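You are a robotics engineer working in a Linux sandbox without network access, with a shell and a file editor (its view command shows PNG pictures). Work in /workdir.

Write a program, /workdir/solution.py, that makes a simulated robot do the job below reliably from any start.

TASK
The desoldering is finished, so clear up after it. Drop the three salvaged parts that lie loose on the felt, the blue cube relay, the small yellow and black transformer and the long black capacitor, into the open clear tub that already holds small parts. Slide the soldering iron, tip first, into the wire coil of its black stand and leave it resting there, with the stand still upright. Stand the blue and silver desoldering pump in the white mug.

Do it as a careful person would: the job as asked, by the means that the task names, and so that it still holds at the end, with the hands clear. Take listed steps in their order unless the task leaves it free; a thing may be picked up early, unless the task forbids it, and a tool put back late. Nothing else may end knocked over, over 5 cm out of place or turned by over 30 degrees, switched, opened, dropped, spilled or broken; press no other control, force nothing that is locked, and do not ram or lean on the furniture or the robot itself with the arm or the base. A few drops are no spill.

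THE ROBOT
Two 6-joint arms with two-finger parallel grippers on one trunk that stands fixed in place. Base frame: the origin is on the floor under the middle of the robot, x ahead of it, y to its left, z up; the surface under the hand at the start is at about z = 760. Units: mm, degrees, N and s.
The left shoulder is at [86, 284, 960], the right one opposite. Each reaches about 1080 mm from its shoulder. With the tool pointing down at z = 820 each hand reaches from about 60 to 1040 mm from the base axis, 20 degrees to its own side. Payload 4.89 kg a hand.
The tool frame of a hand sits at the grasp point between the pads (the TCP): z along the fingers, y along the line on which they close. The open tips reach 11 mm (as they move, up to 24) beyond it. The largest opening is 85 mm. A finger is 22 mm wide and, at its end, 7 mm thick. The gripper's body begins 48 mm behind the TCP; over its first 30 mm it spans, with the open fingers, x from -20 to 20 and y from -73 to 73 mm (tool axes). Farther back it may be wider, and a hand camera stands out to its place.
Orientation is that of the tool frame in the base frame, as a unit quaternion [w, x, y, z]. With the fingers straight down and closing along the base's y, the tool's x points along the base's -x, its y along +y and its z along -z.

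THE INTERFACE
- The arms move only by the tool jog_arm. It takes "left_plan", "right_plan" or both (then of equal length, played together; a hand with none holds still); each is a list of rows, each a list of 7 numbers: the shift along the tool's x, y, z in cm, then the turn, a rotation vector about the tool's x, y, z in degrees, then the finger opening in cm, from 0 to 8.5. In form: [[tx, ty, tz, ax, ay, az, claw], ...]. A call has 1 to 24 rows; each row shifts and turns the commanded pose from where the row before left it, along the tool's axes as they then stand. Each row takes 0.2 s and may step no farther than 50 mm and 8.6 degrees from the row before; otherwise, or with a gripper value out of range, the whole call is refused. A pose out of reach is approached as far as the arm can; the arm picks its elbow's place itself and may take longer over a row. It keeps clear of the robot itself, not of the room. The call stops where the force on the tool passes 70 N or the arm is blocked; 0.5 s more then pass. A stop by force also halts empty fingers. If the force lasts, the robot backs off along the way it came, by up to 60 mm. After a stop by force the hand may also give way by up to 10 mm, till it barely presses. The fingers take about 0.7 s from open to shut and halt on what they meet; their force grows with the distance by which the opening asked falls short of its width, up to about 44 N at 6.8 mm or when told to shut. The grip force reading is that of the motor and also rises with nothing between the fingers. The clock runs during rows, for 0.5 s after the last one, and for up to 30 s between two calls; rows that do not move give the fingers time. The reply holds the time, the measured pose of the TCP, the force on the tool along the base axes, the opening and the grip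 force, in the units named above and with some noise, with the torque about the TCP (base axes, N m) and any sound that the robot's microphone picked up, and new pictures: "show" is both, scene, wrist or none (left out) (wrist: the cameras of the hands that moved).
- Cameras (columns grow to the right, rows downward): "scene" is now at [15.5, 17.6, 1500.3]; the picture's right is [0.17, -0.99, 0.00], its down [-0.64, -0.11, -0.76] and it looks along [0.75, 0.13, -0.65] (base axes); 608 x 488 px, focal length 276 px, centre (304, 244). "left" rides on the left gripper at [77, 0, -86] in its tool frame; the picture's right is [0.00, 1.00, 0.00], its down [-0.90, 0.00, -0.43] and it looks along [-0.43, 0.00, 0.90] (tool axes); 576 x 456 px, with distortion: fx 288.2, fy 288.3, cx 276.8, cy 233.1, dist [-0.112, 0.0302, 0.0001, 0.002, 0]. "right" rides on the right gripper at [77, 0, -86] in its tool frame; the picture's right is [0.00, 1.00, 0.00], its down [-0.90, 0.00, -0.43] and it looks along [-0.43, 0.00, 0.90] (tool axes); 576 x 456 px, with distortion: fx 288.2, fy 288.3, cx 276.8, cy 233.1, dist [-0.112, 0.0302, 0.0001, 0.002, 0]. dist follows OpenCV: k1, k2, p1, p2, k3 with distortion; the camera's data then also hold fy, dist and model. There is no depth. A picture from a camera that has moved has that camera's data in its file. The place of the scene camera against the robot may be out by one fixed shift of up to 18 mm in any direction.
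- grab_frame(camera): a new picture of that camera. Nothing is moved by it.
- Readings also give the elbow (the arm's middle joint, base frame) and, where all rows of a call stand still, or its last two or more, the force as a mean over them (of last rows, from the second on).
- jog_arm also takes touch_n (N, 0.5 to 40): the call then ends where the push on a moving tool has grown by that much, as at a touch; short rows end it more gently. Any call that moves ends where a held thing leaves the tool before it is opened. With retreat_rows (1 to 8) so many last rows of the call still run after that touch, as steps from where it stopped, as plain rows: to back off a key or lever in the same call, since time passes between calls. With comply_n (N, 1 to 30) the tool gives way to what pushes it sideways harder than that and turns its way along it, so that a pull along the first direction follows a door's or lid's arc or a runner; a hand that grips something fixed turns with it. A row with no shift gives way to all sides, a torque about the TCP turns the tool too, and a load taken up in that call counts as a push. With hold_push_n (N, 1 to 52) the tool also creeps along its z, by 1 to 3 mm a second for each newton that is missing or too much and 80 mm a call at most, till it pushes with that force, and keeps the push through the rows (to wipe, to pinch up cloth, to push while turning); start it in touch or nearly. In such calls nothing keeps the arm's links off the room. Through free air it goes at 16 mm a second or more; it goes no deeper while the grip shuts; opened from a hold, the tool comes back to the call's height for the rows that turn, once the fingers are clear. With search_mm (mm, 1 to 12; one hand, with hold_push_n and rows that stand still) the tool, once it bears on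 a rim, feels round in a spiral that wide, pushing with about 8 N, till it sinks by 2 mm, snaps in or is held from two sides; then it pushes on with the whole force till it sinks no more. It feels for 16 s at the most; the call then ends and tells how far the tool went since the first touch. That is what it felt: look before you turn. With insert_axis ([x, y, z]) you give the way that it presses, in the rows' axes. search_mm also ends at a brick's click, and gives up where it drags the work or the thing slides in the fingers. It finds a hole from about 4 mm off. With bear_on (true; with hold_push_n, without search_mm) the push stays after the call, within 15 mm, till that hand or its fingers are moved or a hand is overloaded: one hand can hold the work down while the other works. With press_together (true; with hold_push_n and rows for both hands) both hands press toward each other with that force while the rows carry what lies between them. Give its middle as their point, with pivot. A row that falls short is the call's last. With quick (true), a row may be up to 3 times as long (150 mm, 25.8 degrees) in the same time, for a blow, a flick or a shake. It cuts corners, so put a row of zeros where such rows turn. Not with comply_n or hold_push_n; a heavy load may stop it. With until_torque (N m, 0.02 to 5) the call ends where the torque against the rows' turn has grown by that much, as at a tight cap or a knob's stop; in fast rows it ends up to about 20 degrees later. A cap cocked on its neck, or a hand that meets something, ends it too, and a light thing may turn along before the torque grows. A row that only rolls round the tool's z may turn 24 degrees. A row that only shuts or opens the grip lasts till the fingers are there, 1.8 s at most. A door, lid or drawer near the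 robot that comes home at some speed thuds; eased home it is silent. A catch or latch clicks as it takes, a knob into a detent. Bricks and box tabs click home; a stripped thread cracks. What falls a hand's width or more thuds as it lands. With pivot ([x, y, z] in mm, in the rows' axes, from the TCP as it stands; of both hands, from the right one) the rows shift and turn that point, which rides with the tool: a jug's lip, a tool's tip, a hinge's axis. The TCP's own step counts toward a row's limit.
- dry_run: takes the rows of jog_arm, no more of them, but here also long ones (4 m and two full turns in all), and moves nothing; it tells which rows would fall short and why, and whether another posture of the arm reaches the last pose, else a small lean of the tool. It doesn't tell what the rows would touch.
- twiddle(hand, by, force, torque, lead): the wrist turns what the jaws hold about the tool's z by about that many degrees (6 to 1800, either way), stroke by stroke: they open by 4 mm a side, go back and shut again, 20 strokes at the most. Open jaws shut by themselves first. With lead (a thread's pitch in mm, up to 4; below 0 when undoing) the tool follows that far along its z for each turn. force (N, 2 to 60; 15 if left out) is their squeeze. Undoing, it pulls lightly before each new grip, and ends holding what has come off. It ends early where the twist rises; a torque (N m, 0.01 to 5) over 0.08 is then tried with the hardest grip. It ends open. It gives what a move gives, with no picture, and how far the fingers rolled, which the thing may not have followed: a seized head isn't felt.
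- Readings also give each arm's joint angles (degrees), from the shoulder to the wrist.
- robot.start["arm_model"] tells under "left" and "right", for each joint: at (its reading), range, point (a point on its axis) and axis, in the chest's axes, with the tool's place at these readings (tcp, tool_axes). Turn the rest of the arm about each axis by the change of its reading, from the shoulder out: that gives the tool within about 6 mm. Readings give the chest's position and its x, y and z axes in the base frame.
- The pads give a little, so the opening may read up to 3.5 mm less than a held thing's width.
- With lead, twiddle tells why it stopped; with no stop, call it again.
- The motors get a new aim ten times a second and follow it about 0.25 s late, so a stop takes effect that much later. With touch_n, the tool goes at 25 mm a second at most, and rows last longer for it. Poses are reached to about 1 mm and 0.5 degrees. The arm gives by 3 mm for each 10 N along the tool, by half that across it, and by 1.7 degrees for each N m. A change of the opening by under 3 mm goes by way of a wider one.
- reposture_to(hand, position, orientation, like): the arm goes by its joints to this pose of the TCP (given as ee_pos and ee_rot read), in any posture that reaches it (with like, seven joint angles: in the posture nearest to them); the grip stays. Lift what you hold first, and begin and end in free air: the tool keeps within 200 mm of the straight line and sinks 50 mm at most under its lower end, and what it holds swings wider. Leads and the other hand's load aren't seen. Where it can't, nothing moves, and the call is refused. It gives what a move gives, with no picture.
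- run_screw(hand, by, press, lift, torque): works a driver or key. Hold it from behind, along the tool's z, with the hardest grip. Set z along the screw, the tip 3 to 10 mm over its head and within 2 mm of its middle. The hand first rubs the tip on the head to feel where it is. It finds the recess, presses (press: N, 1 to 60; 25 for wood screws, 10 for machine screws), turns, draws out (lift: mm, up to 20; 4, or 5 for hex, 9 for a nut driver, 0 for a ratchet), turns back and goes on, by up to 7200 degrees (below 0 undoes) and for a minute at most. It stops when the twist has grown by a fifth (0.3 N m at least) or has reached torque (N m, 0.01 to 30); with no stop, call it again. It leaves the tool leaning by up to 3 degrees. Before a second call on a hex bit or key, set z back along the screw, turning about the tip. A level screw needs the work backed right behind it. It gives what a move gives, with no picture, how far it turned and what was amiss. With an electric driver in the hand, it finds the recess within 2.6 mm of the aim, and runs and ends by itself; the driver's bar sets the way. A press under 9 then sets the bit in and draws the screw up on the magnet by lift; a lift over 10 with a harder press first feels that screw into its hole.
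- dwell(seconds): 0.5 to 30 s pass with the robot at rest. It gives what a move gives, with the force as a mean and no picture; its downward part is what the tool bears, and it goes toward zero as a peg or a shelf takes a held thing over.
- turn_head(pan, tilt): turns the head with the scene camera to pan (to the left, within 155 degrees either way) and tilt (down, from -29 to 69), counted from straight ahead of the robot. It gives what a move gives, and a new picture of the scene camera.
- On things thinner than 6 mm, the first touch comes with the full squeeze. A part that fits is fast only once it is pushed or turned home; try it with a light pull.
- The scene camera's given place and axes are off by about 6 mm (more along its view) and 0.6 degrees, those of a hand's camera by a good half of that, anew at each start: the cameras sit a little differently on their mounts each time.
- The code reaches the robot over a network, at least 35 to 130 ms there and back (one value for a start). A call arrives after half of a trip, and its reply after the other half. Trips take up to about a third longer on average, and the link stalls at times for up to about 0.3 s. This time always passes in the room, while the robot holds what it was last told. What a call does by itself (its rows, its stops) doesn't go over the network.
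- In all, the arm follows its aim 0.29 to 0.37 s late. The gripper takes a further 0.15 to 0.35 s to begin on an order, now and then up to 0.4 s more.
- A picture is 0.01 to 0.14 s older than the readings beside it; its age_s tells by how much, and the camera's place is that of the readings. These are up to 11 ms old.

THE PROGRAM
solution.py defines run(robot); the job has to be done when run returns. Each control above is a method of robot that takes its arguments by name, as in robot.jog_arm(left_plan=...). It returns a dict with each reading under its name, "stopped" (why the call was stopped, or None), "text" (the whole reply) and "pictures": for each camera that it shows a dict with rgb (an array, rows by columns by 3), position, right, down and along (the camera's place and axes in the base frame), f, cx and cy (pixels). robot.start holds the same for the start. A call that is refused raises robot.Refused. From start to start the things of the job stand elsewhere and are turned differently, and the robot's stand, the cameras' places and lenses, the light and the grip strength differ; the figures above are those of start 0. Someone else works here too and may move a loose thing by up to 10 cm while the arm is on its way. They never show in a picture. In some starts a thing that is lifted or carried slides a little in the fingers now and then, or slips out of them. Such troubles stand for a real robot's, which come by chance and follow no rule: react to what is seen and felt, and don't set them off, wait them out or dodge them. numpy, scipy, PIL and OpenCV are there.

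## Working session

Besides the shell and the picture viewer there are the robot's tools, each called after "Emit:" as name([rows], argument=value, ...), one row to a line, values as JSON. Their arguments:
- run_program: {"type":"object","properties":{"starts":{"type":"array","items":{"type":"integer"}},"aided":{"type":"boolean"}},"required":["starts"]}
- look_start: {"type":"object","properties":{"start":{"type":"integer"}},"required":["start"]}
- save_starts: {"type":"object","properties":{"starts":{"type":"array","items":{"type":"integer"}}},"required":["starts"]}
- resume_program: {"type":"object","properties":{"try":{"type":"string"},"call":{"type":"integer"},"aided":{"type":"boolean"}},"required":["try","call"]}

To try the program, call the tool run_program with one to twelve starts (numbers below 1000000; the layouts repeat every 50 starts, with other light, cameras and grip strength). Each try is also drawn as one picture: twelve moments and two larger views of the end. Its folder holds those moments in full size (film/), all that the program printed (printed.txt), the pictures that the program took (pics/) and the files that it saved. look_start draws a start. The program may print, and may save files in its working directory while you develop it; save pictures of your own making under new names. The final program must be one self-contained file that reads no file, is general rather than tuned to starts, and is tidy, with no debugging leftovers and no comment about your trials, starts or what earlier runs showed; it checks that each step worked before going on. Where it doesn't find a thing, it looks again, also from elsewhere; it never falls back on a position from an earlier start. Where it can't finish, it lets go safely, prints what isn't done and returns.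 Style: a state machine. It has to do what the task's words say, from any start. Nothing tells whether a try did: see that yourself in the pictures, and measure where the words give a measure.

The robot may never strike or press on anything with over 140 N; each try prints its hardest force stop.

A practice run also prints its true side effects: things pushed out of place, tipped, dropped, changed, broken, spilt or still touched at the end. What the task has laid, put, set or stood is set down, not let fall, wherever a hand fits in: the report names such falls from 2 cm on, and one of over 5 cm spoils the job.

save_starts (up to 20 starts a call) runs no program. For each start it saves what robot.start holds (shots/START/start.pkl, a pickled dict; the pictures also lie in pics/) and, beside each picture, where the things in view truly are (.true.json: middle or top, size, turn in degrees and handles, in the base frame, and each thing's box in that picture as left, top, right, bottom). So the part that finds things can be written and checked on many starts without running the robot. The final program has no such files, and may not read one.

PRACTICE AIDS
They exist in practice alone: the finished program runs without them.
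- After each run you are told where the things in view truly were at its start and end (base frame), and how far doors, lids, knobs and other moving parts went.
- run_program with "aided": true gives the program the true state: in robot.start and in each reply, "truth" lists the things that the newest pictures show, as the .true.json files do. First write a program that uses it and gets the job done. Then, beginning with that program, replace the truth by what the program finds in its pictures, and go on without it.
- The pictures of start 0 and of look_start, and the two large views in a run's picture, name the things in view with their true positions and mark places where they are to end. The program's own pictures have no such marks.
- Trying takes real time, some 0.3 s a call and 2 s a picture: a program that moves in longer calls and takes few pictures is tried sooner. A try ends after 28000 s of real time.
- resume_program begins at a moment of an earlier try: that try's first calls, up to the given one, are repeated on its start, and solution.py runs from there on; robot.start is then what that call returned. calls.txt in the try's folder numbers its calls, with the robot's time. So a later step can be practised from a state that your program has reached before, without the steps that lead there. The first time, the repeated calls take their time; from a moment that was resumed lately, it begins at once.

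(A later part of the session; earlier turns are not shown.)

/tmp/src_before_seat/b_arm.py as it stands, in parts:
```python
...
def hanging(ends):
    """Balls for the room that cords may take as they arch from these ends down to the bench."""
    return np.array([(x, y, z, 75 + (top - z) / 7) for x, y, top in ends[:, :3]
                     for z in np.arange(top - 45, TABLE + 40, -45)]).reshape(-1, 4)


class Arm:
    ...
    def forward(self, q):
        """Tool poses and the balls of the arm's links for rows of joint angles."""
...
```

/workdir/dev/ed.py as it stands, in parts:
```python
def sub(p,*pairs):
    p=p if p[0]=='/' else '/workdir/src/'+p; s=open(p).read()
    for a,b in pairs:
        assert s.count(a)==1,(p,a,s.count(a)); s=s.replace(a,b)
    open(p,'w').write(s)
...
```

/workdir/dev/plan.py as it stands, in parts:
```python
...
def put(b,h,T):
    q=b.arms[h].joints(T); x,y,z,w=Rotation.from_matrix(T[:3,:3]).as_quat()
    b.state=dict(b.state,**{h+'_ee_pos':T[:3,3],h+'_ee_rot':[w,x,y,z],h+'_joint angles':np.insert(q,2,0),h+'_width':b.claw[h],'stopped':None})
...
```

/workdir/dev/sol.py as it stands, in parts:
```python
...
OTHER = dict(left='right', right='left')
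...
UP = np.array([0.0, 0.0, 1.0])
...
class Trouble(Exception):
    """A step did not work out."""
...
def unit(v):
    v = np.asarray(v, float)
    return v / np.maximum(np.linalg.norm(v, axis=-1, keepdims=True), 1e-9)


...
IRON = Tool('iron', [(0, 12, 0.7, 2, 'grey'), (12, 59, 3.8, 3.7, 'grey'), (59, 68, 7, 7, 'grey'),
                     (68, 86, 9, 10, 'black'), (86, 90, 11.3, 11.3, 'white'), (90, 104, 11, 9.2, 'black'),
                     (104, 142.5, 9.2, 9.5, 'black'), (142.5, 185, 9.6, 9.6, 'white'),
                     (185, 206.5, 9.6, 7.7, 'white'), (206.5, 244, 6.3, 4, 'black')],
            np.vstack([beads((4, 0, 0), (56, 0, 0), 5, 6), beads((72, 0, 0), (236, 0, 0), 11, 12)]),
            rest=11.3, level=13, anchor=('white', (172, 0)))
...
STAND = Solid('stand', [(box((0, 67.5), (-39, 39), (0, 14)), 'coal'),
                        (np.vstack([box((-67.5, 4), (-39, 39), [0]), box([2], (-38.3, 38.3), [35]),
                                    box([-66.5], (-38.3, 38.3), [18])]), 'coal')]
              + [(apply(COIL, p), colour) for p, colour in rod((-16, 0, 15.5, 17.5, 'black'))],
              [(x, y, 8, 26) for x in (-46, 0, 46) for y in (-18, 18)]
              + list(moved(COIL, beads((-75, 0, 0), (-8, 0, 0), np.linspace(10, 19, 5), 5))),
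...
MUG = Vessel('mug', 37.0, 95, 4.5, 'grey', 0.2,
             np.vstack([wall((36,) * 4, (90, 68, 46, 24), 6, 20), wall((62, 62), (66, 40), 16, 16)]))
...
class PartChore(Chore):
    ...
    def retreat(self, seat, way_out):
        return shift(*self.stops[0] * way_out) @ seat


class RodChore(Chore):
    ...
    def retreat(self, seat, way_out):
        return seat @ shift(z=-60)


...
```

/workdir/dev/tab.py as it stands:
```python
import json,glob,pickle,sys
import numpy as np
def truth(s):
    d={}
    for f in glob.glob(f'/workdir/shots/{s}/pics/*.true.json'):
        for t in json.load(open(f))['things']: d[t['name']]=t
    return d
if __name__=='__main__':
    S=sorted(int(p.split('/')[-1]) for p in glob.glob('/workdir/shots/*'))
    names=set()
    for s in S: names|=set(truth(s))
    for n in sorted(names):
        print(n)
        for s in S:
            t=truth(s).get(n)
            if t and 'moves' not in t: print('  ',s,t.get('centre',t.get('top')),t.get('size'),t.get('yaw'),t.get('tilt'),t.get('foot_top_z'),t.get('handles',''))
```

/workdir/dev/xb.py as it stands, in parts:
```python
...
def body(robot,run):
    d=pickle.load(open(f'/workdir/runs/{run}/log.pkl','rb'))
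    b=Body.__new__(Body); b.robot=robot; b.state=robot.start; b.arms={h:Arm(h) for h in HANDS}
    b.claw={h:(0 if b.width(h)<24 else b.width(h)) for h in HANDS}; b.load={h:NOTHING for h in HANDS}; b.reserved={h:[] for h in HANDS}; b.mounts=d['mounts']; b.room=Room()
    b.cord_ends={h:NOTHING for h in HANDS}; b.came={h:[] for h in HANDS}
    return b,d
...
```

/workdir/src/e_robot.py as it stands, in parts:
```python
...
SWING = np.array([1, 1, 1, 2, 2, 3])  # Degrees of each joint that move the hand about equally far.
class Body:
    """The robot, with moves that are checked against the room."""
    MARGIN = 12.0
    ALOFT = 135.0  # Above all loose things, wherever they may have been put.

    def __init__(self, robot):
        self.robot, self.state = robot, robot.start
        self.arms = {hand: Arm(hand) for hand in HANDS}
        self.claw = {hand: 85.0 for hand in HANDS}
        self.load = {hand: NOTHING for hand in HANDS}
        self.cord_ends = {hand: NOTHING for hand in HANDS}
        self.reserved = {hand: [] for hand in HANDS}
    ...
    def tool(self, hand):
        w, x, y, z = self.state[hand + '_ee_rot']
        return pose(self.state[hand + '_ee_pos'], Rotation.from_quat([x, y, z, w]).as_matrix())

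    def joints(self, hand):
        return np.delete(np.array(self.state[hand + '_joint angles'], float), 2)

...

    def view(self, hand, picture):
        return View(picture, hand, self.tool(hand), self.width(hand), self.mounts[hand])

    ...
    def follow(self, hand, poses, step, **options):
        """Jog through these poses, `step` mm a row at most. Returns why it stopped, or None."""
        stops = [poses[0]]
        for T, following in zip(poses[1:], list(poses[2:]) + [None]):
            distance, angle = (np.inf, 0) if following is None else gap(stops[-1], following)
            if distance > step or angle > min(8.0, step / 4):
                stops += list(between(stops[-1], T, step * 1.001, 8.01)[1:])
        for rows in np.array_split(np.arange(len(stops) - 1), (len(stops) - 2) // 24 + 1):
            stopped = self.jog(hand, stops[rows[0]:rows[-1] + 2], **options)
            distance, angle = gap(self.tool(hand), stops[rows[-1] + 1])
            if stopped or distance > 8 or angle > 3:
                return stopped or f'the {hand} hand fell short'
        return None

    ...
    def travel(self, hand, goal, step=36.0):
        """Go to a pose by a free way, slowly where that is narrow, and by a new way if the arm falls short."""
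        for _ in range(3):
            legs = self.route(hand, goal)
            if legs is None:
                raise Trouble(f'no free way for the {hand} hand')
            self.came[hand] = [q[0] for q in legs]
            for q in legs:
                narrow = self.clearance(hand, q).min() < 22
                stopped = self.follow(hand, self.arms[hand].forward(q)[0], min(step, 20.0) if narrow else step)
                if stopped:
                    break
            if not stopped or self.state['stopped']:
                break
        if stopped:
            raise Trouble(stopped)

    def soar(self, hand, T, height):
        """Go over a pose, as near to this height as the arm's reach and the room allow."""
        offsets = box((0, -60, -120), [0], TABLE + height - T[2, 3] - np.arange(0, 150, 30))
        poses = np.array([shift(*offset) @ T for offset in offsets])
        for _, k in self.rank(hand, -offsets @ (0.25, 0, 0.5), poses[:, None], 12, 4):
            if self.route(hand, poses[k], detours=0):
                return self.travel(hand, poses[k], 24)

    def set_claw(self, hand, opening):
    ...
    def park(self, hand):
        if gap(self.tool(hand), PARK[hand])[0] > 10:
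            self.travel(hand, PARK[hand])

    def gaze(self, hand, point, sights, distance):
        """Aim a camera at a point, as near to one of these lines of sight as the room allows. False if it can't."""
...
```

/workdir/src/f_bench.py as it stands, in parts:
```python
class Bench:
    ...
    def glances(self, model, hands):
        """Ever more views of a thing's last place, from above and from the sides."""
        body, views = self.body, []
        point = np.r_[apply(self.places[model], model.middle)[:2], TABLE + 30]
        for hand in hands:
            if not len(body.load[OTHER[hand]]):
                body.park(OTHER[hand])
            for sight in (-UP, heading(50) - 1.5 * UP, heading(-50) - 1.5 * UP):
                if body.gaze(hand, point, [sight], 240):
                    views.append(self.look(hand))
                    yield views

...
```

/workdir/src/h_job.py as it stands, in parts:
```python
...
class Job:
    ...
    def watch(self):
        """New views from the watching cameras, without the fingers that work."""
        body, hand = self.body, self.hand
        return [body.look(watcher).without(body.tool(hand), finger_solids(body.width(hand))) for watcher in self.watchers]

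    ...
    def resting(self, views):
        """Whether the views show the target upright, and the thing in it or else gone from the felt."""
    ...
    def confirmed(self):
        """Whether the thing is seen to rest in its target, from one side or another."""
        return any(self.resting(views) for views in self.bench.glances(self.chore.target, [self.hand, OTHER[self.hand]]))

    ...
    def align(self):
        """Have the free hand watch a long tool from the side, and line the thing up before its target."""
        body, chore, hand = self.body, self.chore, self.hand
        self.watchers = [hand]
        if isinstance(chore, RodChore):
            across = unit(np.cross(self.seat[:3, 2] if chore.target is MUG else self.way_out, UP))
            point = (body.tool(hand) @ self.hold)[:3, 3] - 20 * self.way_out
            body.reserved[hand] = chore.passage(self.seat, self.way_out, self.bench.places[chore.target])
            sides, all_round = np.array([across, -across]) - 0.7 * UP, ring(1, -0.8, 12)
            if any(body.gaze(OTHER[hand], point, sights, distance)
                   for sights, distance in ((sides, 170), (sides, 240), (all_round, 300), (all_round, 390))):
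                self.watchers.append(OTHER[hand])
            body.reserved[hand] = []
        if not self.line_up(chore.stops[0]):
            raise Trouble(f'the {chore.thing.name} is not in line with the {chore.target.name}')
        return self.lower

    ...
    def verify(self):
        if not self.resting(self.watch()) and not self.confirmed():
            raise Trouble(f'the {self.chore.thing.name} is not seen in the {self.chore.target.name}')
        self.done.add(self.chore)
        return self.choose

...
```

```bash
cd /workdir && cat src/c_view.py src/d_things.py
```

```text
# ---------------------------------------------------------------- pictures

FELT = np.array([150.0, 69.0, 67.0], np.float32)


def ramp(x, low, high):
    """0 at `low`, 1 at `high`, straight between them."""
    return np.clip((x - low) / (high - low), 0, 1).astype(np.float32)


def given_place(picture):
    u, _, v = np.linalg.svd(np.column_stack([picture['right'], picture['down'], picture['along']]))
    return pose(picture['position'], u @ v)


class View:
    """A picture of a hand camera, with its lens, its place and what colour each pixel has."""

    def __init__(self, picture, hand, tool, opening, mount):
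        self.rgb, self.hand, self.tool = picture['rgb'], hand, tool
        self.focal = np.array([picture['f'], picture.get('fy', picture['f'])])
        self.centre = np.array([picture['cx'], picture['cy']])
        self.lens = np.array(picture.get('dist', np.zeros(5)), float)
        self.correct(mount)
        self.seen = self.outside(tool, finger_solids(opening))
        self.seen[int(0.89 * len(self.seen)):] = 0
        self.classify()

    def correct(self, mount):
        """Take the camera to sit at this pose in the tool's frame."""
        self.place = self.tool @ mount
        self.eye = self.place[:3, 3]

    def distort(self, x, y):
        k1, k2, p1, p2, k3 = self.lens
        r = x * x + y * y
        gain = 1 + r * (k1 + r * (k2 + r * k3))
        return x * gain + 2 * p1 * x * y + p2 * (r + 2 * x * x), y * gain + p1 * (r + 2 * y * y) + 2 * p2 * x * y

    def project(self, points):
        q = (points - self.eye) @ self.place[:3, :3]
        depth = np.maximum(q[..., 2], 1e-3)
        x, y = self.distort(np.clip(q[..., 0] / depth, -2, 2), np.clip(q[..., 1] / depth, -2, 2))
        return np.stack([x, y], -1) * self.focal + self.centre

    def on_plane(self, pixels, z):
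        """Where these pixels' rays meet the height z."""
        goal = (np.asarray(pixels, float) - self.centre) / self.focal
        x, y = goal[..., 0], goal[..., 1]
        for _ in range(8):
            a, b = self.distort(x, y)
            x, y = x + goal[..., 0] - a, y + goal[..., 1] - b
        ray = np.stack([x, y, np.ones_like(x)], -1) @ self.place[:3, :3].T
        return self.eye + ray * ((z - self.eye[2]) / ray[..., 2])[..., None]

    def sample(self, image, points):
        """The image's values where a grid of points shows in it; 0 outside."""
        return cv2.remap(image, self.project(points).astype(np.float32), None, cv2.INTER_LINEAR)

    def outside(self, T, solids):
        """1 for the pixels that these convex solids at T leave free."""
        mask = np.ones(self.rgb.shape[:2], np.float32)
        for points in solids:
            cv2.fillConvexPoly(mask, cv2.convexHull(self.project(apply(T, points)).round().astype(np.int32)), 0)
        return cv2.erode(mask, np.ones((7, 7), np.uint8))

    def without(self, T, solids):
        """The same view, with what these solids cover left out."""
        view = copy.copy(self)
        view.seen = self.seen * self.outside(T, solids)
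        return view

    def classify(self):
        """Grade each pixel for each colour, with the felt as the reference for light and cast."""
        rgb = cv2.GaussianBlur(self.rgb.astype(np.float32), (0, 0), 0.6) + 1
        red = (rgb[..., 0] > 1.7 * rgb[..., 1:].max(-1)) & (rgb[..., 0] > 50)
        if red.sum() > 2000:
            rgb *= FELT / np.median(rgb[red], 0)
        r, g, b = np.moveaxis(rgb, -1, 0)
        redness = (r - (g + b) / 2) / (r + (g + b) / 2 + 6)
        amber = (g - b) / (g + 20)
        blue = ramp((b - np.maximum(r, g)) / (b + 20), 0.1, 0.3)
        yellow = ramp(amber, 0.12, 0.3) * ramp(g / r, 0.55, 0.7) * ramp(g / r, 1.2, 1.05)
        green = ramp((g - r) / (g + 20), 0.1, 0.22)
        plain = (1 - ramp(redness, 0.1, 0.24)) * (1 - blue) * (1 - yellow) * (1 - green)
        felt = ramp(redness, 0.08, 0.18) * ramp(amber, 0.3, 0.15) * ramp(amber, -0.3, -0.15)
        self.colours = dict(felt=felt, blue=blue, yellow=yellow, grey=plain, white=plain * ramp(g, 85, 125),
                            black=plain * ramp(g, 115, 85), coal=plain * ramp(g, 150, 120),
                            amber=np.maximum(yellow, plain * ramp(g, 115, 85)), any=1 - felt,
                            ink=np.maximum(plain, ramp(rgb.max(-1), 58, 42)), dull=np.maximum(felt, 0.85 * plain))
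        self.light = np.log(b + 10)
        bare = ((felt > 0.5) & (r - np.maximum(g, b) > 16)).astype(np.uint8)
        bare = cv2.morphologyEx(bare, cv2.MORPH_CLOSE, np.ones((2, 2), np.uint8))
        _, parts, stats, _ = cv2.connectedComponentsWithStats(cv2.erode(bare, np.ones((3, 3), np.uint8)))
        self.bare = ((parts > 0) & (stats[parts, cv2.CC_STAT_AREA] > 400)) * self.seen


def felt_matches(views, step=1.25, half=16, reach=12):
    """Rows (view, pixel, other view, pixel) of spots of felt that show in two views."""
    grid = floor_grid(380, 1020, -520, 520, TABLE, step)
    layers = []
    for view in views:
        shade = view.sample(np.log(view.rgb[..., :2].sum(-1, dtype=np.float32) + 20), grid)
        mask = (view.sample(cv2.morphologyEx(view.bare, cv2.MORPH_CLOSE, np.ones((7, 7))), grid) > 0.99)
        mask = mask.astype(np.float32)
        fine, coarse = (cv2.GaussianBlur(shade * mask, (0, 0), s) / (cv2.GaussianBlur(mask, (0, 0), s) + 1e-4)
                        for s in (1.2, 5.0))
        layers.append(((fine - coarse) * mask, cv2.blur(mask, (2 * half + 1,) * 2) > 0.98))
    wide, rows = half + reach, []
    lattice = np.zeros(grid.shape[:2], bool)
    lattice[wide:-wide:20, wide:-wide:20] = True
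    for (i, (a, a_whole)), (j, (b, b_whole)) in itertools.combinations(enumerate(layers), 2):
        spots = np.argwhere(lattice & a_whole & b_whole)
        for r, c in spots[::len(spots) // 90 + 1]:
            match = cv2.matchTemplate(b[r - wide:r + wide + 1, c - wide:c + wide + 1],
                                      a[r - half:r + half + 1, c - half:c + half + 1], cv2.TM_CCOEFF_NORMED)
            _, best, _, (x, y) = cv2.minMaxLoc(match)
            if best > 0.55 and 0 < min(x, y) and max(x, y) < 2 * reach:
                vertex = [(p - n) / (2 * (p - 2 * m + n) - 1e-9) for p, m, n in
                          (match[y - 1:y + 2, x], match[y, x - 1:x + 2])]
                offset = step * np.array([y - reach + vertex[0], x - reach + vertex[1], 0])
                rows.append((i, *views[i].project(grid[r, c]), j, *views[j].project(grid[r, c] + offset)))
    return np.array(rows).reshape(-1, 6)


def calibrate(views, mounts):
    """Better mounts for the cameras: those with which all views agree on the felt's pattern."""
    rows = felt_matches(views)
    spread = np.array([3, 3, 4, 0.4, 0.4, 0.4] * 2 + [0.5])

    def corrected(x):
        return {hand: mounts[hand] @ shift(*c[:3]) @ turn(*c[3:]) for hand, c in zip(HANDS, (x[:6], x[6:12]))}

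    def misfit(x):
        ends, trial = np.zeros((2, len(rows), 3)), corrected(x)
        for k, view in enumerate(views):
            view.correct(trial[view.hand])
            for side in (0, 1):
                mine = rows[:, 3 * side] == k
                ends[side, mine] = view.on_plane(rows[mine, 3 * side + 1:3 * side + 3], TABLE + x[12])
        error = (ends[0] - ends[1])[:, :2]
        return np.r_[(error / (1 + dot(error, error) / 4)[:, None] ** 0.4).ravel(), x / spread]

    x = least_squares(misfit, np.zeros(13), x_scale=spread, max_nfev=15).x
    misfit(x)
    return corrected(x)

# ---------------------------------------------------------------- finding things

def climb(score, steps, rounds=5):
    """The offsets from zero that maximise a score, by ever finer trial steps along each axis."""
    x = np.zeros(len(steps))
    best = score(x)
    for fineness in 0.5 ** np.arange(rounds):
        for _ in range(10):
            start = x
            for move in np.diag(steps) * fineness:
                for trial in (x + move, x - move):
                    if (value := score(trial)) > best:
                        x, best = trial, value
                        break
            if x is start:
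                break
            if (value := score(2 * x - start)) > best:
                x, best = 2 * x - start, value
    return x


def from_above(views, images, grid):
    """One map of the bench from these views' images, and where it is known."""
    total, weight = 0, 1e-9
    for view, image in zip(views, images):
        pixels = view.project(grid).astype(np.float32)
        sharpness = (300.0 / np.linalg.norm(grid - view.eye, axis=-1)) ** 2
        share = cv2.remap(view.seen, pixels, None, cv2.INTER_LINEAR) * sharpness
        total = total + np.atleast_3d(cv2.remap(image, pixels, None, cv2.INTER_LINEAR)) * share[..., None]
        weight = weight + share
    return (total / weight[..., None]).astype(np.float32), weight > 0.01


def around(point, reach):
    return point[0] - reach, point[0] + reach, point[1] - reach, point[1] + reach


def rod(*profile):
    """Pieces of a round thing along x, from rows (from, to, radius there, radius here, colour)."""
    return [(np.vstack([ring(r0, a, 16), ring(r1, b, 16)])[:, [2, 0, 1]], colour) for a, b, r0, r1, colour in profile]


class Shape:
    """What is known of a thing's looks, and of the room it takes."""
    cord_ends = NOTHING

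    def showing(self, views, T, count=3):
        """The views that show a thing at T best."""
        def worth(view):
            points = apply(T, self.corners)
            share = view.sample(view.seen, points[None]).mean()
            return share ** 3 / np.linalg.norm(points.mean(0) - view.eye) if share > self.enough else 0
        return sorted((v for v in views if worth(v)), key=worth, reverse=True)[:count]


class Solid(Shape):
    """A thing's shape as convex pieces of known colour, to be laid over the pictures."""
    enough = 0.35

    def __init__(self, name, pieces, balls, rest, level, anchor, symmetry=360, plan=None, least=0.3, ground='felt'):
        self.name, self.pieces, self.least, self.ground = name, pieces, least, ground
        self.balls = self.footing = np.array(balls, float)
        self.rest, self.level, self.anchor, self.symmetry = rest, level, anchor, symmetry
        self.solids = [points for points, _ in pieces]
        self.corners = np.vstack(self.solids)
        self.middle = (self.corners.min(0) + self.corners.max(0)) / 2
        self.length = np.ptp(self.corners, axis=0).max()
        self.probes = self.footprint(pieces[:plan])

    def footprint(self, pieces):
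        """For each colour, points that have it when the thing lies on the felt and is seen from above."""
        labels = np.zeros((600, 600), np.uint8)
        names = [self.ground] + sorted({colour for _, colour in pieces})
        for points, colour in pieces:
            cv2.fillConvexPoly(labels, cv2.convexHull((points[:, :2] + 300).round().astype(np.int32)),
                               names.index(colour))
        away = ndimage.distance_transform_edt(labels == 0)
        areas = [(away > 5) & (away < 9)] + [labels == k for k in range(1, len(names))]
        spots = [np.argwhere(area)[:, ::-1] - 300.0 for area in areas]
        spots[0] = spots[0][np.argsort(np.arctan2(*spots[0].T))]
        return {name: s[np.linspace(0, len(s) - 1, 48).astype(int)] for name, s in zip(names, spots)}

    def loneliness(self, sectors):
        """How free the thing lies, from the felt's share around it; small things must lie free all round."""
        return sectors.mean(-1) * (0.25 + 0.75 * sectors.min(-1) if self.length < 50 else 1)

    def candidates(self, views, area):
        """The likeliest poses on the felt inside an area (x0, x1, y0, y1), best first."""
        step, names = 2.0, list(self.probes)
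        pad = self.length + 12
        grid = floor_grid(area[0] - pad, area[1] + pad, area[2] - pad, area[3] + pad, TABLE + self.level, step)
        maps, known = from_above(views, [np.dstack([v.colours[n] for n in names]) for v in views], grid)
        maps[~known] = 0.45
        colour, point = self.anchor
        stride, edge = (1 if self.length < 50 else 2), int(pad / step)
        seeds = np.zeros(known.shape, bool)
        seeds[edge:-edge:stride, edge:-edge:stride] = True
        seeds = np.argwhere(seeds & known & (maps[..., names.index(colour)] > 0.3))
        found = []
        for yaw in np.arange(0, self.symmetry, min(15.0, 900 / self.length)):
            spin, score = turn(z=yaw)[:2, :2], 1.0
            for k, name in enumerate(names):
                offsets = np.round((self.probes[name] - point) @ spin.T / step).astype(int)
                grades = maps[seeds[:, :1] + offsets[:, 0], seeds[:, 1:] + offsets[:, 1], k]
                score = score * (0.05 + (grades.mean(1) if k else self.loneliness(grades.reshape(-1, 16, 3).mean(2))))
            found += [(score[i], yaw, *grid[tuple(seeds[i])][:2]) for i in np.argsort(-score)[:150]]
        chosen = []
        for score, yaw, x, y in sorted(found, reverse=True):
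            T = shift(x, y, TABLE + self.rest) @ turn(z=yaw) @ shift(-point[0], -point[1])
            if len(chosen) == 4 or score < 0.4 * max(found)[0]:
                break
            if all(self.apart(T, other) for other in chosen):
                chosen.append(T)
        return chosen

    def apart(self, A, B):
        distance = np.linalg.norm(apply(A, self.middle) - apply(B, self.middle))
        return distance > max(20, self.length / 3) or (self.symmetry == 360 and gap(A, B)[1] > 45)

    def overlay(self, view, T):
        """A function that paints the pieces at a pose near T, and the colour grades under that canvas."""
        pixels = view.project(apply(T, self.corners))
        size = np.array(view.seen.shape[::-1])
        low = np.clip(pixels.min(0) - 30, 0, size - 2).astype(int)
        high = np.clip(pixels.max(0) + 30, low + 2, size).astype(int)
        zoom = int(np.clip(np.sqrt(150000 / np.prod(high - low)), 1, 4))

        def cut(image):
            return cv2.resize(image[low[1]:high[1], low[0]:high[0]], None, fx=zoom, fy=zoom)

        names = sorted({colour for _, colour in self.pieces})
        splits = np.cumsum([len(p) for p in self.solids])[:-1]
        centres = np.array([p.mean(0) for p in self.solids])
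        seen = cut(view.seen)

        def paint(T):
            canvas = np.zeros(seen.shape, np.uint8)
            corners = ((view.project(apply(T, self.corners)) - low + 0.5) * zoom - 0.5) * 16
            corners = np.split(corners.round().astype(np.int32), splits)
            for k in np.argsort(-np.linalg.norm(apply(T, centres) - view.eye, axis=1)):
                cv2.fillConvexPoly(canvas, cv2.convexHull(corners[k]), 1 + names.index(self.pieces[k][1]), shift=4)
            return canvas

        return paint, seen, [cut(view.colours[n]) for n in [self.ground] + names], zoom

    def fit(self, views, T, place=None, steps=None, stiffness=0.0):
        """The pose near T that covers the thing best; `place` turns offsets into poses."""
        if place is None:
            def place(x):
                return shift(x[0], x[1]) @ T @ shift(*self.middle) @ turn(z=x[2]) @ shift(*-self.middle)
            steps = (2, 2, 300 / self.length)
        layers = []
        for view in views:
            paint, seen, grades, zoom = self.overlay(view, T)
            layers.append((paint, [(2 * grade - 1) * seen / zoom ** 2 for grade in grades[1:]]))

        def score(x):
            total, U = -np.sum(stiffness * x * x), place(x)
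            for paint, gains in layers:
                canvas = paint(U)
                for k, gain in enumerate(gains):
                    mask = cv2.compare(canvas, k + 1, cv2.CMP_EQ)
                    total += cv2.mean(gain, mask)[0] * cv2.countNonZero(mask)
            return total

        return place(climb(score, steps))

    def quality(self, views, T, alone=True):
        """From 0 to 1: how well the worst of the colours agrees, and whether felt lies around."""
        hits, areas, around = 0, 0, []
        for view in views:
            paint, seen, grades, zoom = self.overlay(view, T)
            canvas = paint(T)
            masks = [canvas == k for k in range(1, len(grades))]
            hits = hits + np.array([(grade * seen)[mask].sum() for grade, mask in zip(grades[1:], masks)]) / zoom ** 2
            areas = areas + np.array([seen[mask].sum() for mask in masks]) / zoom ** 2
            away = cv2.distanceTransform((canvas == 0).astype(np.uint8), cv2.DIST_L2, 3) / zoom
            halo = (away > 2) & (away < 6)
            if halo.any():
                spots = np.argwhere(halo)
                sector = (np.arctan2(*(spots - spots.mean(0)).T) * 8 / np.pi % 16).astype(int) % 16
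                felt, known = (np.bincount(sector, w[halo], 16) for w in (grades[0] * seen, seen))
                around.append(self.loneliness((felt + 1) / (known + 1)))
        return float(np.min(hits / (areas + 5)) * (np.mean(around or 0) if alone else 1))

    def find(self, views, area, allowed=lambda T: True):
        """The best (quality, pose) in the area."""
        results = [(0.0, None)]
        for T in filter(allowed, self.candidates(views, area)):
            best = self.showing(views, T)
            if best:
                T = self.fit(best, T)
                results.append((self.quality(best, T), T))
        return max(results, key=lambda r: r[0])

    def track(self, views, T):
        """The best (quality, pose) close to T."""
        views = self.showing(views, T)
        if not views:
            return 0.0, None
        T = self.fit(views, T)
        return self.quality(views, T, alone=self.length > 50), T


class Tool(Solid):
    """A long round thing, which is also to be found while it is off the felt."""

    def __init__(self, name, profile, balls, rest, level, anchor):
        super().__init__(name, rod(*profile), balls, rest, level, anchor)
        self.outline = np.array([(s, np.interp(s, (a, b), (r0, r1))) for a, b, r0, r1, _ in profile
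                                 for s in np.arange(a + 1, b - 1, 2.5) if r0 > 3]).T
        self.bands = np.array([(a[1], a[3], b[2]) for a, b in zip(profile, profile[1:]) if a[4] != b[4]])

    def fit_free(self, views, T):
        """The pose near T whose colours agree best, shifted and turned in any way."""
        def place(x):
            return T @ shift(*self.middle) @ shift(*x[:3]) @ turn(0, *x[3:]) @ shift(*-self.middle)
        return self.fit(views, T, place, (2, 1, 1, 1.5, 1), stiffness=1.0)

    def sharpness(self, view, poses, reach):
        """For each pose, how much the picture changes within `reach` of the outline and the colour bands."""
        shade = np.log(cv2.GaussianBlur(view.rgb.astype(np.float32), (0, 0), 0.7) + 20)
        origin, axis = poses[:, None, :3, 3], poses[:, None, :3, 0]
        side = unit(np.cross(axis, origin - view.eye))
        facing = np.cross(axis, side)

        def change(*rows):
            points = [origin + s[:, None] * axis + (r * np.sin(a))[:, None] * side + (r * np.cos(a))[:, None] * facing
                      for s, r, a in rows]
            step = np.linalg.norm(view.sample(shade, points[0]) - view.sample(shade, points[1]), axis=-1)
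            return np.tanh(2 * step) * view.sample(view.seen, points[0])

        s, r = self.outline
        edges = [change((s, r - reach, a), (s, r + reach, a)) for a in (np.pi / 2, -np.pi / 2)]
        s, before, after = np.repeat(self.bands, 9, axis=0).T
        a = np.tile(np.linspace(-0.9, 0.9, 9), len(self.bands))
        return np.sqrt(edges[0] * edges[1]).sum(1) + change((s - 2, before, a), (s + 2, after, a)).sum(1)

    def in_fingers(self, views, tool, hold, offsets):
        """The hold that agrees best with the edges. Between flat pads the thing can only slide and swivel."""
        pads = shift(z=15)
        swivel = np.degrees(np.arctan2(-hold[2, 0], hold[0, 0]))
        hold = shift(hold[0, 3], 0, hold[2, 3]) @ turn(y=swivel) @ turn(x=0 if hold[1, 1] > 0 else 180)
        x = np.zeros(4)
        for ys, counts, fineness in ((offsets, (6, 6, 14), 1.0), ([0], (3, 3, 3), 0.3)):
            xs, zs, angles = (np.arange(-n, n + 1) * step * fineness for n, step in zip(counts, (2, 2, 1.2)))
            trials = x + box(xs, ys, zs, angles)
            holds = np.tile(pads, (len(trials), 1, 1))
            holds[:, :3, :3] = Rotation.from_rotvec(trials[:, 3:] * (0, 1, 0), degrees=True).as_matrix()
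            holds[:, :3, 3] += trials[:, :3]
            holds = holds @ inverse(pads) @ hold
            score = sum(self.sharpness(view, tool @ holds, 0.6 + 0.7 * fineness) for view in views)
            best = np.argmax(score - 0.7 * np.linalg.norm(trials[:, [0, 2, 3]], axis=1))
            x = trials[best]
        return holds[best]


class Vessel(Shape):
    """An open round vessel, known by its light rim and by the colour inside it."""
    enough = 0.55

    def __init__(self, name, radius, height, lip, inside, least, balls):
        self.name, self.radius, self.height = name, radius, height
        self.lip, self.inside, self.least = lip, inside, least
        self.balls, self.middle = np.array(balls, float), np.array([0, 0, height / 2])
        self.corners, self.footing = ring(radius, height), np.array([[0, 0, 0, radius - 2]])
        self.solids = [np.vstack([ring(radius + lip), ring(radius + lip, height)])]

    def find(self, views, area, allowed=lambda T: True):
        """The best (quality, pose) in the area."""
        step = 1.0 if area[1] - area[0] < 300 else 2.0
        edge = int(self.radius / step) + 8
        pad = edge * step
        grid = floor_grid(area[0] - pad, area[1] + pad, area[2] - pad, area[3] + pad, TABLE + self.height, step)
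        angles = np.linspace(0, 2 * np.pi, 48, endpoint=False)
        total, count = 0, 0
        for view in views:
            pixels = view.project(grid).astype(np.float32)
            light, seen, inside = (cv2.remap(image, pixels, None, cv2.INTER_LINEAR)
                                   for image in (view.light, view.seen, view.colours[self.inside]))
            for angle in angles:
                def at(image, radius):
                    r, c = (edge + int(round(radius * f(angle) / step)) for f in (np.cos, np.sin))
                    return image[r:len(image) - 2 * edge + r, c:image.shape[1] - 2 * edge + c]
                sides = np.maximum(at(light, self.radius - self.lip) + 0.05 * (self.inside == 'felt'),
                                   at(light, self.radius + self.lip) + 0.1) - 0.1
                visible = at(seen, self.radius + self.lip) * at(seen, self.radius - self.lip)
                ridge = ramp(at(light, self.radius) - sides, 0.05, 0.4)
                total = total + visible * ridge * (0.3 + 0.7 * at(inside, self.radius - self.lip - 2))
                count = count + visible
        score = cv2.GaussianBlur(total / (count + 12), (0, 0), 0.7)
        r, c = np.unravel_index(np.argmax(score), score.shape)
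        T = shift(*grid[r + edge, c + edge, :2], TABLE)
        return (float(score[r, c]), T) if allowed(T) and self.showing(views, T) else (0.0, None)

    def track(self, views, T):
        """The best (quality, pose) close to T."""
        return self.find(views, around(T[:3, 3], 12))


def wall(radii, heights, size, count):
    """Balls that stand for the wall of a round vessel."""
    return np.vstack([np.column_stack([ring(r, z, count), np.full(count, size)]) for r, z in zip(radii, heights)])


RELAY = Solid('relay', [(box((-7.8, 7.8), (-7.6, 7.6), (0, 15)), 'blue')], [(0, 0, 7, 10)],
              rest=0, level=11, anchor=('blue', (0, 0)), symmetry=90, least=0.38, ground='dull')
TRANSFORMER = Solid('transformer', [(box((-8, 8), (-3.5, 3.5), (1, 14)), 'amber'),
                                    (box((-6, 6), (3.5, 6.5), (3, 12)), 'yellow'),
                                    (box((-6, 6), (-6.5, -3.5), (3, 12)), 'yellow')], [(0, 0, 7, 10)],
                    rest=0, level=10, anchor=('amber', (0, 0)), symmetry=180)
CAPACITOR = Solid('capacitor', rod((-16.5, 16.5, 6.3, 6.3, 'ink')), beads((-11, 0, 0), (11, 0, 0), 7, 3),
                  rest=6.3, level=7, anchor=('ink', (0, 0)), symmetry=180, least=0.52)
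IRON = Tool('iron', [(0, 12, 0.7, 2, 'grey'), (12, 59, 3.8, 3.7, 'grey'), (59, 68, 7, 7, 'grey'),
                     (68, 86, 9, 10, 'black'), (86, 90, 11.3, 11.3, 'white'), (90, 104, 11, 9.2, 'black'),
                     (104, 142.5, 9.2, 9.5, 'black'), (142.5, 185, 9.6, 9.6, 'white'),
                     (185, 206.5, 9.6, 7.7, 'white'), (206.5, 244, 6.3, 4, 'black')],
            np.vstack([beads((4, 0, 0), (56, 0, 0), 5, 6), beads((72, 0, 0), (236, 0, 0), 11, 12)]),
            rest=11.3, level=13, anchor=('white', (172, 0)))
IRON.cord_ends = np.array([[284.0, 0, 0, 3]])
PUMP = Tool('pump', [(0, 10, 1.7, 2.7, 'grey'), (10, 87, 9.8, 10, 'grey'), (87, 132, 10.5, 10.5, 'blue'),
                     (132, 156, 10.5, 10.5, 'any'), (156, 207, 10.5, 10.5, 'blue')],
            np.vstack([[(4, 0, 0, 4)], beads((20, 0, 0), (198, 0, 0), 11, 14)]),
            rest=10.5, level=12, anchor=('blue', (118, 0)))
# The coil's frame in the stand's: the origin in the mouth, x out of it along the coil.
COIL = shift(-12.5, 54.4, 107.5) @ turn(z=90) @ turn(y=-52)
STAND = Solid('stand', [(box((0, 67.5), (-39, 39), (0, 14)), 'coal'),
                        (np.vstack([box((-67.5, 4), (-39, 39), [0]), box([2], (-38.3, 38.3), [35]),
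                                    box([-66.5], (-38.3, 38.3), [18])]), 'coal')]
              + [(apply(COIL, p), colour) for p, colour in rod((-16, 0, 15.5, 17.5, 'black'))],
              [(x, y, 8, 26) for x in (-46, 0, 46) for y in (-18, 18)]
              + list(moved(COIL, beads((-75, 0, 0), (-8, 0, 0), np.linspace(10, 19, 5), 5))),
              rest=0, level=18, anchor=('coal', (0, 0)), plan=2, least=0.45)
TUB = Vessel('tub', 50.3, 56, 4.0, 'felt', 0.12,
             np.vstack([wall((50, 48, 46), (52, 36, 20), 4, 36), [(0, 0, -26, 40)]]))
MUG = Vessel('mug', 37.0, 95, 4.5, 'grey', 0.2,
             np.vstack([wall((36,) * 4, (90, 68, 46, 24), 6, 20), wall((62, 62), (66, 40), 16, 16)]))
PARTS = (RELAY, TRANSFORMER, CAPACITOR)
BENCH = (380, 1020, -480, 520)
```

```bash
cd /workdir; for d in runs/03[89]* runs/04[0-3]*; do python3 - $d <<'E'
import sys,re
t=open(sys.argv[1]+'/trace.txt').read().split('\n'); out=[]; on=False
for l in t:
    if 'ALIGN iron' in l: on=True
    if on and 'track stand' in l: out.append(re.sub(r' +',' ',l.split('track stand')[1].replace('err','').replace('tilt 0','')))
    if on and 'work_in ' in l: out.append('n=%d %s'%(len(l.split('work_in')[1].split('uv')[0].split())-1,l.split('uv')[0].split()[-1])); on=False
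    if 'RELEASE' in l: on=False
if out: print(sys.argv[1][5:],''.join(out)[:170])
E
done
```

```text
038_start1 n=10 88
038_start11  0.87 [-0.2 -1.4 1.2]  0.93 [-0.3 -0.1 0.1] n=12 86
038_start21  0.86 [-0.7 -0. -0.3]  0.86 [-0.4 -0.7 -0.1]  0.88 [-0.4 0.1 -0.6] n=6 84
038_start4  0.87 [-0.4 -1.5 0.2]  0.92 [-0.3 -0.2 -0.1] n=13 82
039_start65  0.88 [-0.5 -0.7 0.6]  0.91 [-0.2 -0.7 0.6] n=10 84
039_start66  0.86 [-1.7 -4.4 0.3]  0.86 [ 0.1 -1.3 0.3] n=4 85
039_start67  0.86 [ 0.1 -1.6 0.7]  0.88 [-0.2 -0.5 0.2] n=10 83
039_start72  0.89 [-0.4 -2. 2. ]  0.94 [-0.1 -0.5 0.2] n=10 86
039_start73  0.86 [-0.1 -1.4 0.9]  0.80 [ 0.9 -1.9 0.9]  0.89 [-0.1 0.1 -0.2] n=4 84
039_start74  0.86 [ 0.3 -1.1 0.6]  0.89 [ 0.2 -0.2 -0.1] n=4 86
039_start75  0.87 [-0.1 -0.8 0.1]  0.92 [-0.2 -0.3 0.1] n=11 82
039_start76  0.89 [ 0.2 -0.3 -0.1]  0.93 [ 0.1 -0.3 0.2] n=4 84
040_start124  0.88 [-0.1 -1.1 0.9]  0.91 [ 0. -0.6 0.1] n=8 87
040_start24  0.88 [-0.3 -1.5 0.9]  0.90 [-0.1 -0.6 0.1] n=9 85
040_start69  0.86 [ 0.6 -1.1 0.9]  0.90 [ 0.4 0. -0.2] n=4 86
040_start74  0.85 [-0.1 -0.6 0.1]  0.86 [ 0.4 -1.4 1.2]  0.87 [ 0.1 -0.2 -0.2] n=4 86
041_start104  0.87 [-0.2 -1.1 1.2]  0.90 [-0.5 -0.2 -0.1] n=8 87
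041_start105  0.86 [-0.5 -4.4 1. ]  0.86 [-0.4 -1.8 0.5] n=13 86
041_start107  0.87 [-0.8 -2.5 0.5]  0.88 [-1. -3.8 0.3]  0.85 [ 0.4 -1.5 1.4] n=12 86
041_start119  0.87 [-0.2 -0.8 -0.1]  0.89 [-0.3 -0.6 0.1] n=5 84
042_start51  0.88 [ 1.1 3.2 -0.2]  0.87 [0.6 2.8 0.1]  0.84 [ 0.8 2.8 -0.1] n=34 86
042_start56  0.85 [ 0.1 -1. 0.3]  0.86 [ 0.7 -0.7 0.1] n=4 85
042_start68  0.87 [-0.5 -0.7 -0.1]  0.92 [-0.5 -0.7 -0.1] n=5 85
042_start70  0.88 [1.1 2.7 0.2]  0.72 [-0.2 0.5 2. ]  0.86 [1. 2.1 0.3] n=6 85
043_start101  0.88 [1.1 2.9 0.1]  0.69 [0.9 0.3 2.6]  0.72 [0.9 0.9 3.7] n=39 82
043_start169  0.89 [-0.8 -2.3 0.5]  0.88 [-0.9 -2.3 0.5]  0.85 [ 0.2 -0.9 0.9] n=7 86
043_start174  0.88 [-0.5 -1.2 1. ]  0.90 [-0.4 -0.6 0.2] n=5 84
043_start62  0.86 [-0.5 -0.8 0.7]  0.83 [ 0.2 -1.7 1. ]  0.86 [-0.1 -0.7 0.2] n=4 85
043_start63  0.89 [-0. -2.4 0.6]  0.88 [-0.7 -2.9 0.6]  0.83 [-0.4 -0.8 0.6] n=8 85
043_start77  0.80 [-0. 0.2 0.6]  0.83 [ 0. -0.4 0.1] n=4 83
```

```bash
cd /workdir && cat dev/ed.py dev/plan.py | head -80; python - <<'E'
import sys; sys.path.insert(0,'dev')
from tab import *
import numpy as np
for s in range(30):
    t=truth(s); st=t['soldering iron stand']; y=np.radians(st['yaw']); c=np.array(st['centre'][:2])-13.5*np.array([-np.sin(y),np.cos(y)])
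    R=np.array([[np.cos(y),-np.sin(y)],[np.sin(y),np.cos(y)]]); end=c+R@[-12.5,54.4+199*np.cos(np.radians(52))]
    sg=1 if st['yaw']<0 else -1
    f=lambda n:(sg*(np.array(t[n]['centre'][:2])-end)).round().astype(int).tolist() if n in t else None
    print(s,end.round(),'mug',f('mug'),'pump',f('blue desoldering pump'),'iron',f('soldering iron'),t['soldering iron']['yaw'])
E
```

```text
def sub(p,*pairs):
    p=p if p[0]=='/' else '/workdir/src/'+p; s=open(p).read()
    for a,b in pairs:
        assert s.count(a)==1,(p,a,s.count(a)); s=s.replace(a,b)
    open(p,'w').write(s)
def cut(p,a,b,new):
    p=p if p[0]=='/' else '/workdir/src/'+p; s=open(p).read(); assert s.count(a)==1,(a,s.count(a)); i=s.index(a); j=s.index(b,i) if b else len(s)
    open(p,'w').write(s[:i]+new+s[j:])
from sol import *
import pickle,sys,time; from tab import truth
np.set_printoptions(precision=0,suppress=True,linewidth=200)
N={'relay':'blue relay','transformer':'small yellow transformer','capacitor':'long black capacitor','iron':'soldering iron','pump':'blue desoldering pump','stand':'soldering iron stand','tub':'clear parts tub','mug':'mug'}
def true_pose(m,t):
    t=t[N[m.name]]; c=np.array(t['centre'],float); y=t['yaw']
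    if m is MUG: c=c-19*heading(y)
    if m is STAND: c=c-13.5*heading(y+90)
    if m is CAPACITOR: y+=90
    c[2]=TABLE+getattr(m,'rest',0)
    return shift(*c)@turn(z=y)@shift(-{'iron':120.5,'pump':104}.get(m.name,0))
class Fake:
    class Refused(Exception): pass
    def __init__(s,n): s.start=pickle.load(open(f'/workdir/shots/{n}/start.pkl','rb'))
def put(b,h,T):
    q=b.arms[h].joints(T); x,y,z,w=Rotation.from_matrix(T[:3,:3]).as_quat()
    b.state=dict(b.state,**{h+'_ee_pos':T[:3,3],h+'_ee_rot':[w,x,y,z],h+'_joint angles':np.insert(q,2,0),h+'_width':b.claw[h],'stopped':None})
def make(n,edit=None):
    J=Job(Fake(n)); b=J.body; t=truth(n); R=b.room
    if edit: edit(t)
    R.cells=floor_grid(R.X0,R.X1,R.Y0,R.Y1,TABLE,8); R.height=np.zeros(R.cells.shape[:2])
    st=t[N['stand']]; t0=truth(0); s0=t0[N['stand']]
    B=shift(*st['centre'][:2])@turn(z=st['yaw']-s0['yaw'])@shift(*-np.array(s0['centre'][:2]))
    P=apply(inverse(B),R.cells)
    for x0,x1,y0,y1,h in ((484,830,443,900,392),(830,900,500,900,392),(830,940,275,385,110),(840,940,505,595,80),(990,1110,-230,-70,90),(770,850,-900,-480,150),(735,795,-180,-120,50),(825,880,-290,-235,50),(752,808,-428,-372,45),(580,750,-800,-690,90)):
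        R.height[(P[...,0]>x0)&(P[...,0]<x1)&(P[...,1]>y0)&(P[...,1]<y1)]=h
    m0=R.measure; R.measure=lambda *a:None
    for m in (STAND,TUB,MUG,IRON,PUMP)+PARTS:
        if N[m.name] in t: J.bench.note(m,true_pose(m,t))
    m0(R.things.values())
    J.bench.clutter=lambda g,*a:np.zeros(len(g))
    def follow(h,poses,step,**k): put(b,h,poses[-1]); b.rows=getattr(b,'rows',0)+len(poses)
    b.follow=follow; b.look=lambda h:None
    def claw(h,w): b.claw[h]=w; put(b,h,b.tool(h))
    b.set_claw=claw
    for h in HANDS: put(b,h,shift(380,400*SIDE[h],HIGH)@downward(180))
    return J
def test(n,edit=None,only=None):
    J=make(n,edit); b=J.body; out=[]
    for c in J.chores:
        if only and c.thing.name not in only: continue
        J.chore=c; txt=c.thing.name[:4]
        try:
            if c.thing not in J.bench.places or c.target not in J.bench.places: out.append(txt+' -'); continue
            J.bench.review=lambda v:None; J.overlook(); h,G=J.best_grip(); J.hand=h; txt+=f' {h[0]} p{np.degrees(np.arcsin(G[2,0])):.0f}'+(f'r{np.degrees(np.arcsin(G[2,1])):.0f}' if abs(G[2,1])>.01 else '')
            b.park(OTHER[h]); b.set_claw(h,c.opening); b.travel(h,G@shift(z=-J.HOVER)); put(b,h,G); b.set_claw(h,c.width)
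            J.set_hold(inverse(G)@J.bench.places[c.thing]); J.bench.take(c.thing); put(b,h,shift(z=c.lift)@G)
            txt+=f' c{J.best_seat(h,J.hold)[0]:.0f}'
            J.carry()
            if isinstance(c,RodChore):
                J.line_up=lambda s:True; J.align(); txt+=f' w{len(J.watchers)}'
                b.room.put(c.thing,J.seat@J.hold)
            put(b,h,J.seat); b.set_claw(h,c.width+c.loosen); J.set_hold(None)
            put(b,h,c.retreat(J.seat,J.way_out))
        except Trouble as e:
            txt+=' !!'+str(e); J.hand and J.set_hold(None)
            for h in HANDS: put(b,h,shift(380,400*SIDE[h],HIGH)@downward(180))
        out.append(txt)
    try:
        for h in HANDS: b.park(h)
    except Trouble as e: out.append('!!park')
    return ' | '.join(out)
if __name__=='__main__':
    from multiprocessing import Pool
    S=[int(a) for a in sys.argv[1:]] or range(30)
    with Pool(2) as p:
        for n,r in zip(S,p.imap(test,S)): print(n,r)
0 [900. -55.] mug [26, 245] pump [-321, 176] iron [-288, -177] 0.0
1 [500. 205.] mug [-64, 239] pump [-321, 182] iron [-412, -15] -69.0
2 [ 850. -105.] mug [-31, 240] pump [-321, 176] iron [-415, -50] -91.0
3 [850. -55.] mug [20, 226] pump [-321, 176] iron [-391, -15] -104.0
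4 [ 900. -105.] mug [40, 241] pump [-321, 176] iron [-238, -210] -90.0
5 [ 900. -155.] mug [17, 257] pump [-321, 176] iron [-330, -113] 163.0
6 [900. -55.] mug [-60, 232] pump [-322, 200] iron [-333, 18] 89.0
7 [ 900. -105.] mug [-51, 245] pump [-321, 176] iron [-319, -187] 163.0
8 [ 850. -105.] mug [-152, 266] pump [-321, 176] iron [-333, -30] 55.0
9 [ 850. -105.] mug [-122, 244] pump [-321, 176] iron [-336, -164] -4.0
10 [ 900. -105.] mug [0, 181] pump [-321, 176] iron [-234, -193] -171.0
11 [ 900. -105.] mug [-1, 233] pump [-321, 176] iron [-394, -162] -69.0
12 [ 900. -105.] mug [-60, 279] pump [-321, 176] iron [-305, -211] 10.0
13 [950. -55.] mug [-16, 227] pump [-321, 176] iron [-292, -107] -96.0
14 [ 850. -105.] mug [17, 243] pump [-321, 176] iron [-327, -269] -180.0
15 [ 850. -155.] mug [20, 196] pump [-321, 176] iron [-378, -22] -40.0
16 [900. -55.] mug [-18, 253] pump [-321, 176] iron [-424, -22] -101.0
17 [ 850. -155.] mug [20, 220] pump [-321, 176] iron [-281, -85] 96.0
18 [ 950. -105.] mug [3, 221] pump [-320, 191] iron [-336, -30] 73.0
19 [900. -55.] mug [33, 224] pump [-321, 176] iron [-237, -170] -84.0
20 [500. 205.] mug [-19, 220] pump [-321, 176] iron [-365, 13] -30.0
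21 [ 850. -105.] mug [-22, 236] pump [-321, 176] iron [-320, -68] 70.0
22 [ 900. -105.] mug [10, 209] pump [-321, 176] iron [-374, -26] -87.0
23 [ 850. -155.] mug [34, 224] pump [-321, 176] iron [-378, 2] 44.0
24 [ 850. -105.] mug [21, 237] pump [-321, 176] iron [-315, -150] -94.0
25 [ 850. -155.] mug [8, 250] pump [-321, 176] iron [-337, -123] -74.0
26 [850. -55.] mug [-28, 240] pump [-321, 176] iron [-340, -130] -89.0
27 [900. -55.] mug [32, 207] pump [-321, 176] iron [-384, 3] -119.0
28 [ 850. -105.] mug [-56, 233] pump [-321, 176] iron [-332, -103] 23.0
29 [950. -55.] mug [-54, 269] pump [-321, 176] iron [-374, -76] -103.0
```

```bash
cd /workdir/dev && python - <<'E'
from ed import *
sub('b_arm.py',("75 + (top - z) / 7)","75 + (top - z) / 4)"))
sub('f_bench.py',("if body.gaze(hand, point, [sight], 240):","if body.gaze(hand, point, [sight], 310 if model is STAND else 240):"))
sub('h_job.py',
("across = unit(np.cross(self.seat[:3, 2] if chore.target is MUG else self.way_out, UP))\n            point","across, point"),
("across, point = (body.tool(hand) @ self.hold)[:3, 3] - 20 * self.way_out","across, point = self.seat[:3, 1], (body.tool(hand) @ self.hold)[:3, 3] - 20 * self.way_out"),
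("""        if not self.resting(self.watch()) and not self.confirmed():
""","""        \"\"\"Look at the thing in its target. A hand beside the iron rises clear of the cord before it turns.\"\"\"
        views = self.watch()
        if self.chore.thing is IRON:
            self.body.park(OTHER[self.hand])
            self.body.soar(self.hand, self.body.tool(self.hand), 400)
        if not self.resting(views) and not self.confirmed():
"""))
sub('e_robot.py',
("""    def view(self, hand, picture):""","""    def hindered(self, hand):
        return np.linalg.norm(self.state[hand + '_contact_force']) > self.SNAG

    def view(self, hand, picture):"""),
("""    MARGIN = 12.0
""","""    MARGIN, SNAG = 12.0, 6.0
"""),
("""            if stopped or distance > 8 or angle > 3:
                return stopped or f'the {hand} hand fell short'
""","""            if stopped or self.hindered(hand) or distance > 8 or angle > 3:
                return stopped or f'the {hand} hand was held back'
"""),
("""                if stopped:
                    break
            if not stopped or self.state['stopped']:
                break
        if stopped:
            raise Trouble(stopped)
""","""                if stopped:
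                    break
            if self.hindered(hand):
                self.retrace(hand, np.vstack(legs))
                break
            if not stopped or self.state['stopped']:
                break
        if stopped:
            raise Trouble(stopped)

    def retrace(self, hand, q):
        \"\"\"Something pushes or pulls at the hand: go back along the rows of joint angles that led here.\"\"\"
        reached = np.argmin(np.abs((q - self.joints(hand)) / SWING).max(1))
        self.follow(hand, [self.tool(hand), *self.arms[hand].forward(q[reached::-1])[0]], 20.0)
"""))
sub('/workdir/dev/plan.py',("'stopped':None})","'stopped':None,h+'_contact_force':[0,0,0]})"),
("            put(b,h,c.retreat(J.seat,J.way_out))\n","""            put(b,h,c.retreat(J.seat,J.way_out))
            if c.thing is IRON:
                z=b.tool(h)[:3,3].copy(); W=(b.tool(OTHER[h])@b.mounts[OTHER[h]])[:3,2]; txt+=f' ang{np.degrees(np.arccos(W@(b.tool(h)@b.mounts[h])[:3,2])):.0f}'
                b.park(OTHER[h]); b.soar(h,b.tool(h),400); txt+=f' up{b.tool(h)[:3,3]-z}'
"""))
E
python build.py trace.py 2>&1 | tail -2; cd /workdir; python dev/build.py dev/trace.py; cd dev; time python plan.py 1 20 0 10 15 8
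```

```text
1 rela l p0 c11 | tran l p0 c12 | capa l p16 c3 | iron l p-6 c22 w2 ang89 up[  0.   0. 230.] | pump r p-24 c4 w2
20 rela l p-8 c8 | tran l p0 c9 | capa l p-16 c2 | iron l p-6 c20 w2 ang89 up[  0.   0. 230.] | pump r p30 c3 w2
0 rela l p-8 c17 | tran l p0r8 c10 | capa r p0 c13 | iron r p42 c6 w2 ang55 up[  0.   0. 164.] | pump l p6 c3 w2
10 rela r p0 c30 | tran r p0 c27 | capa r p0 c22 | iron l p30 c9 w2 ang87 up[  0.   0. 181.] | pump l p30 c3 w2
15 rela r p-8 c7 | tran r p0 c10 | capa r p0 c8 | iron r p42 c7 w2 ang55 up[  0.   0. 164.] | pump r p30 c3 w2
8 rela r p0 c23 | tran r p0 c24 | capa r p0 c15 | iron r p42 c6 w2 ang55 up[ -0.  -0. 164.] | pump r p24 c3 w2
real	1m21.630s
user	2m6.590s
sys	0m4.181s
```

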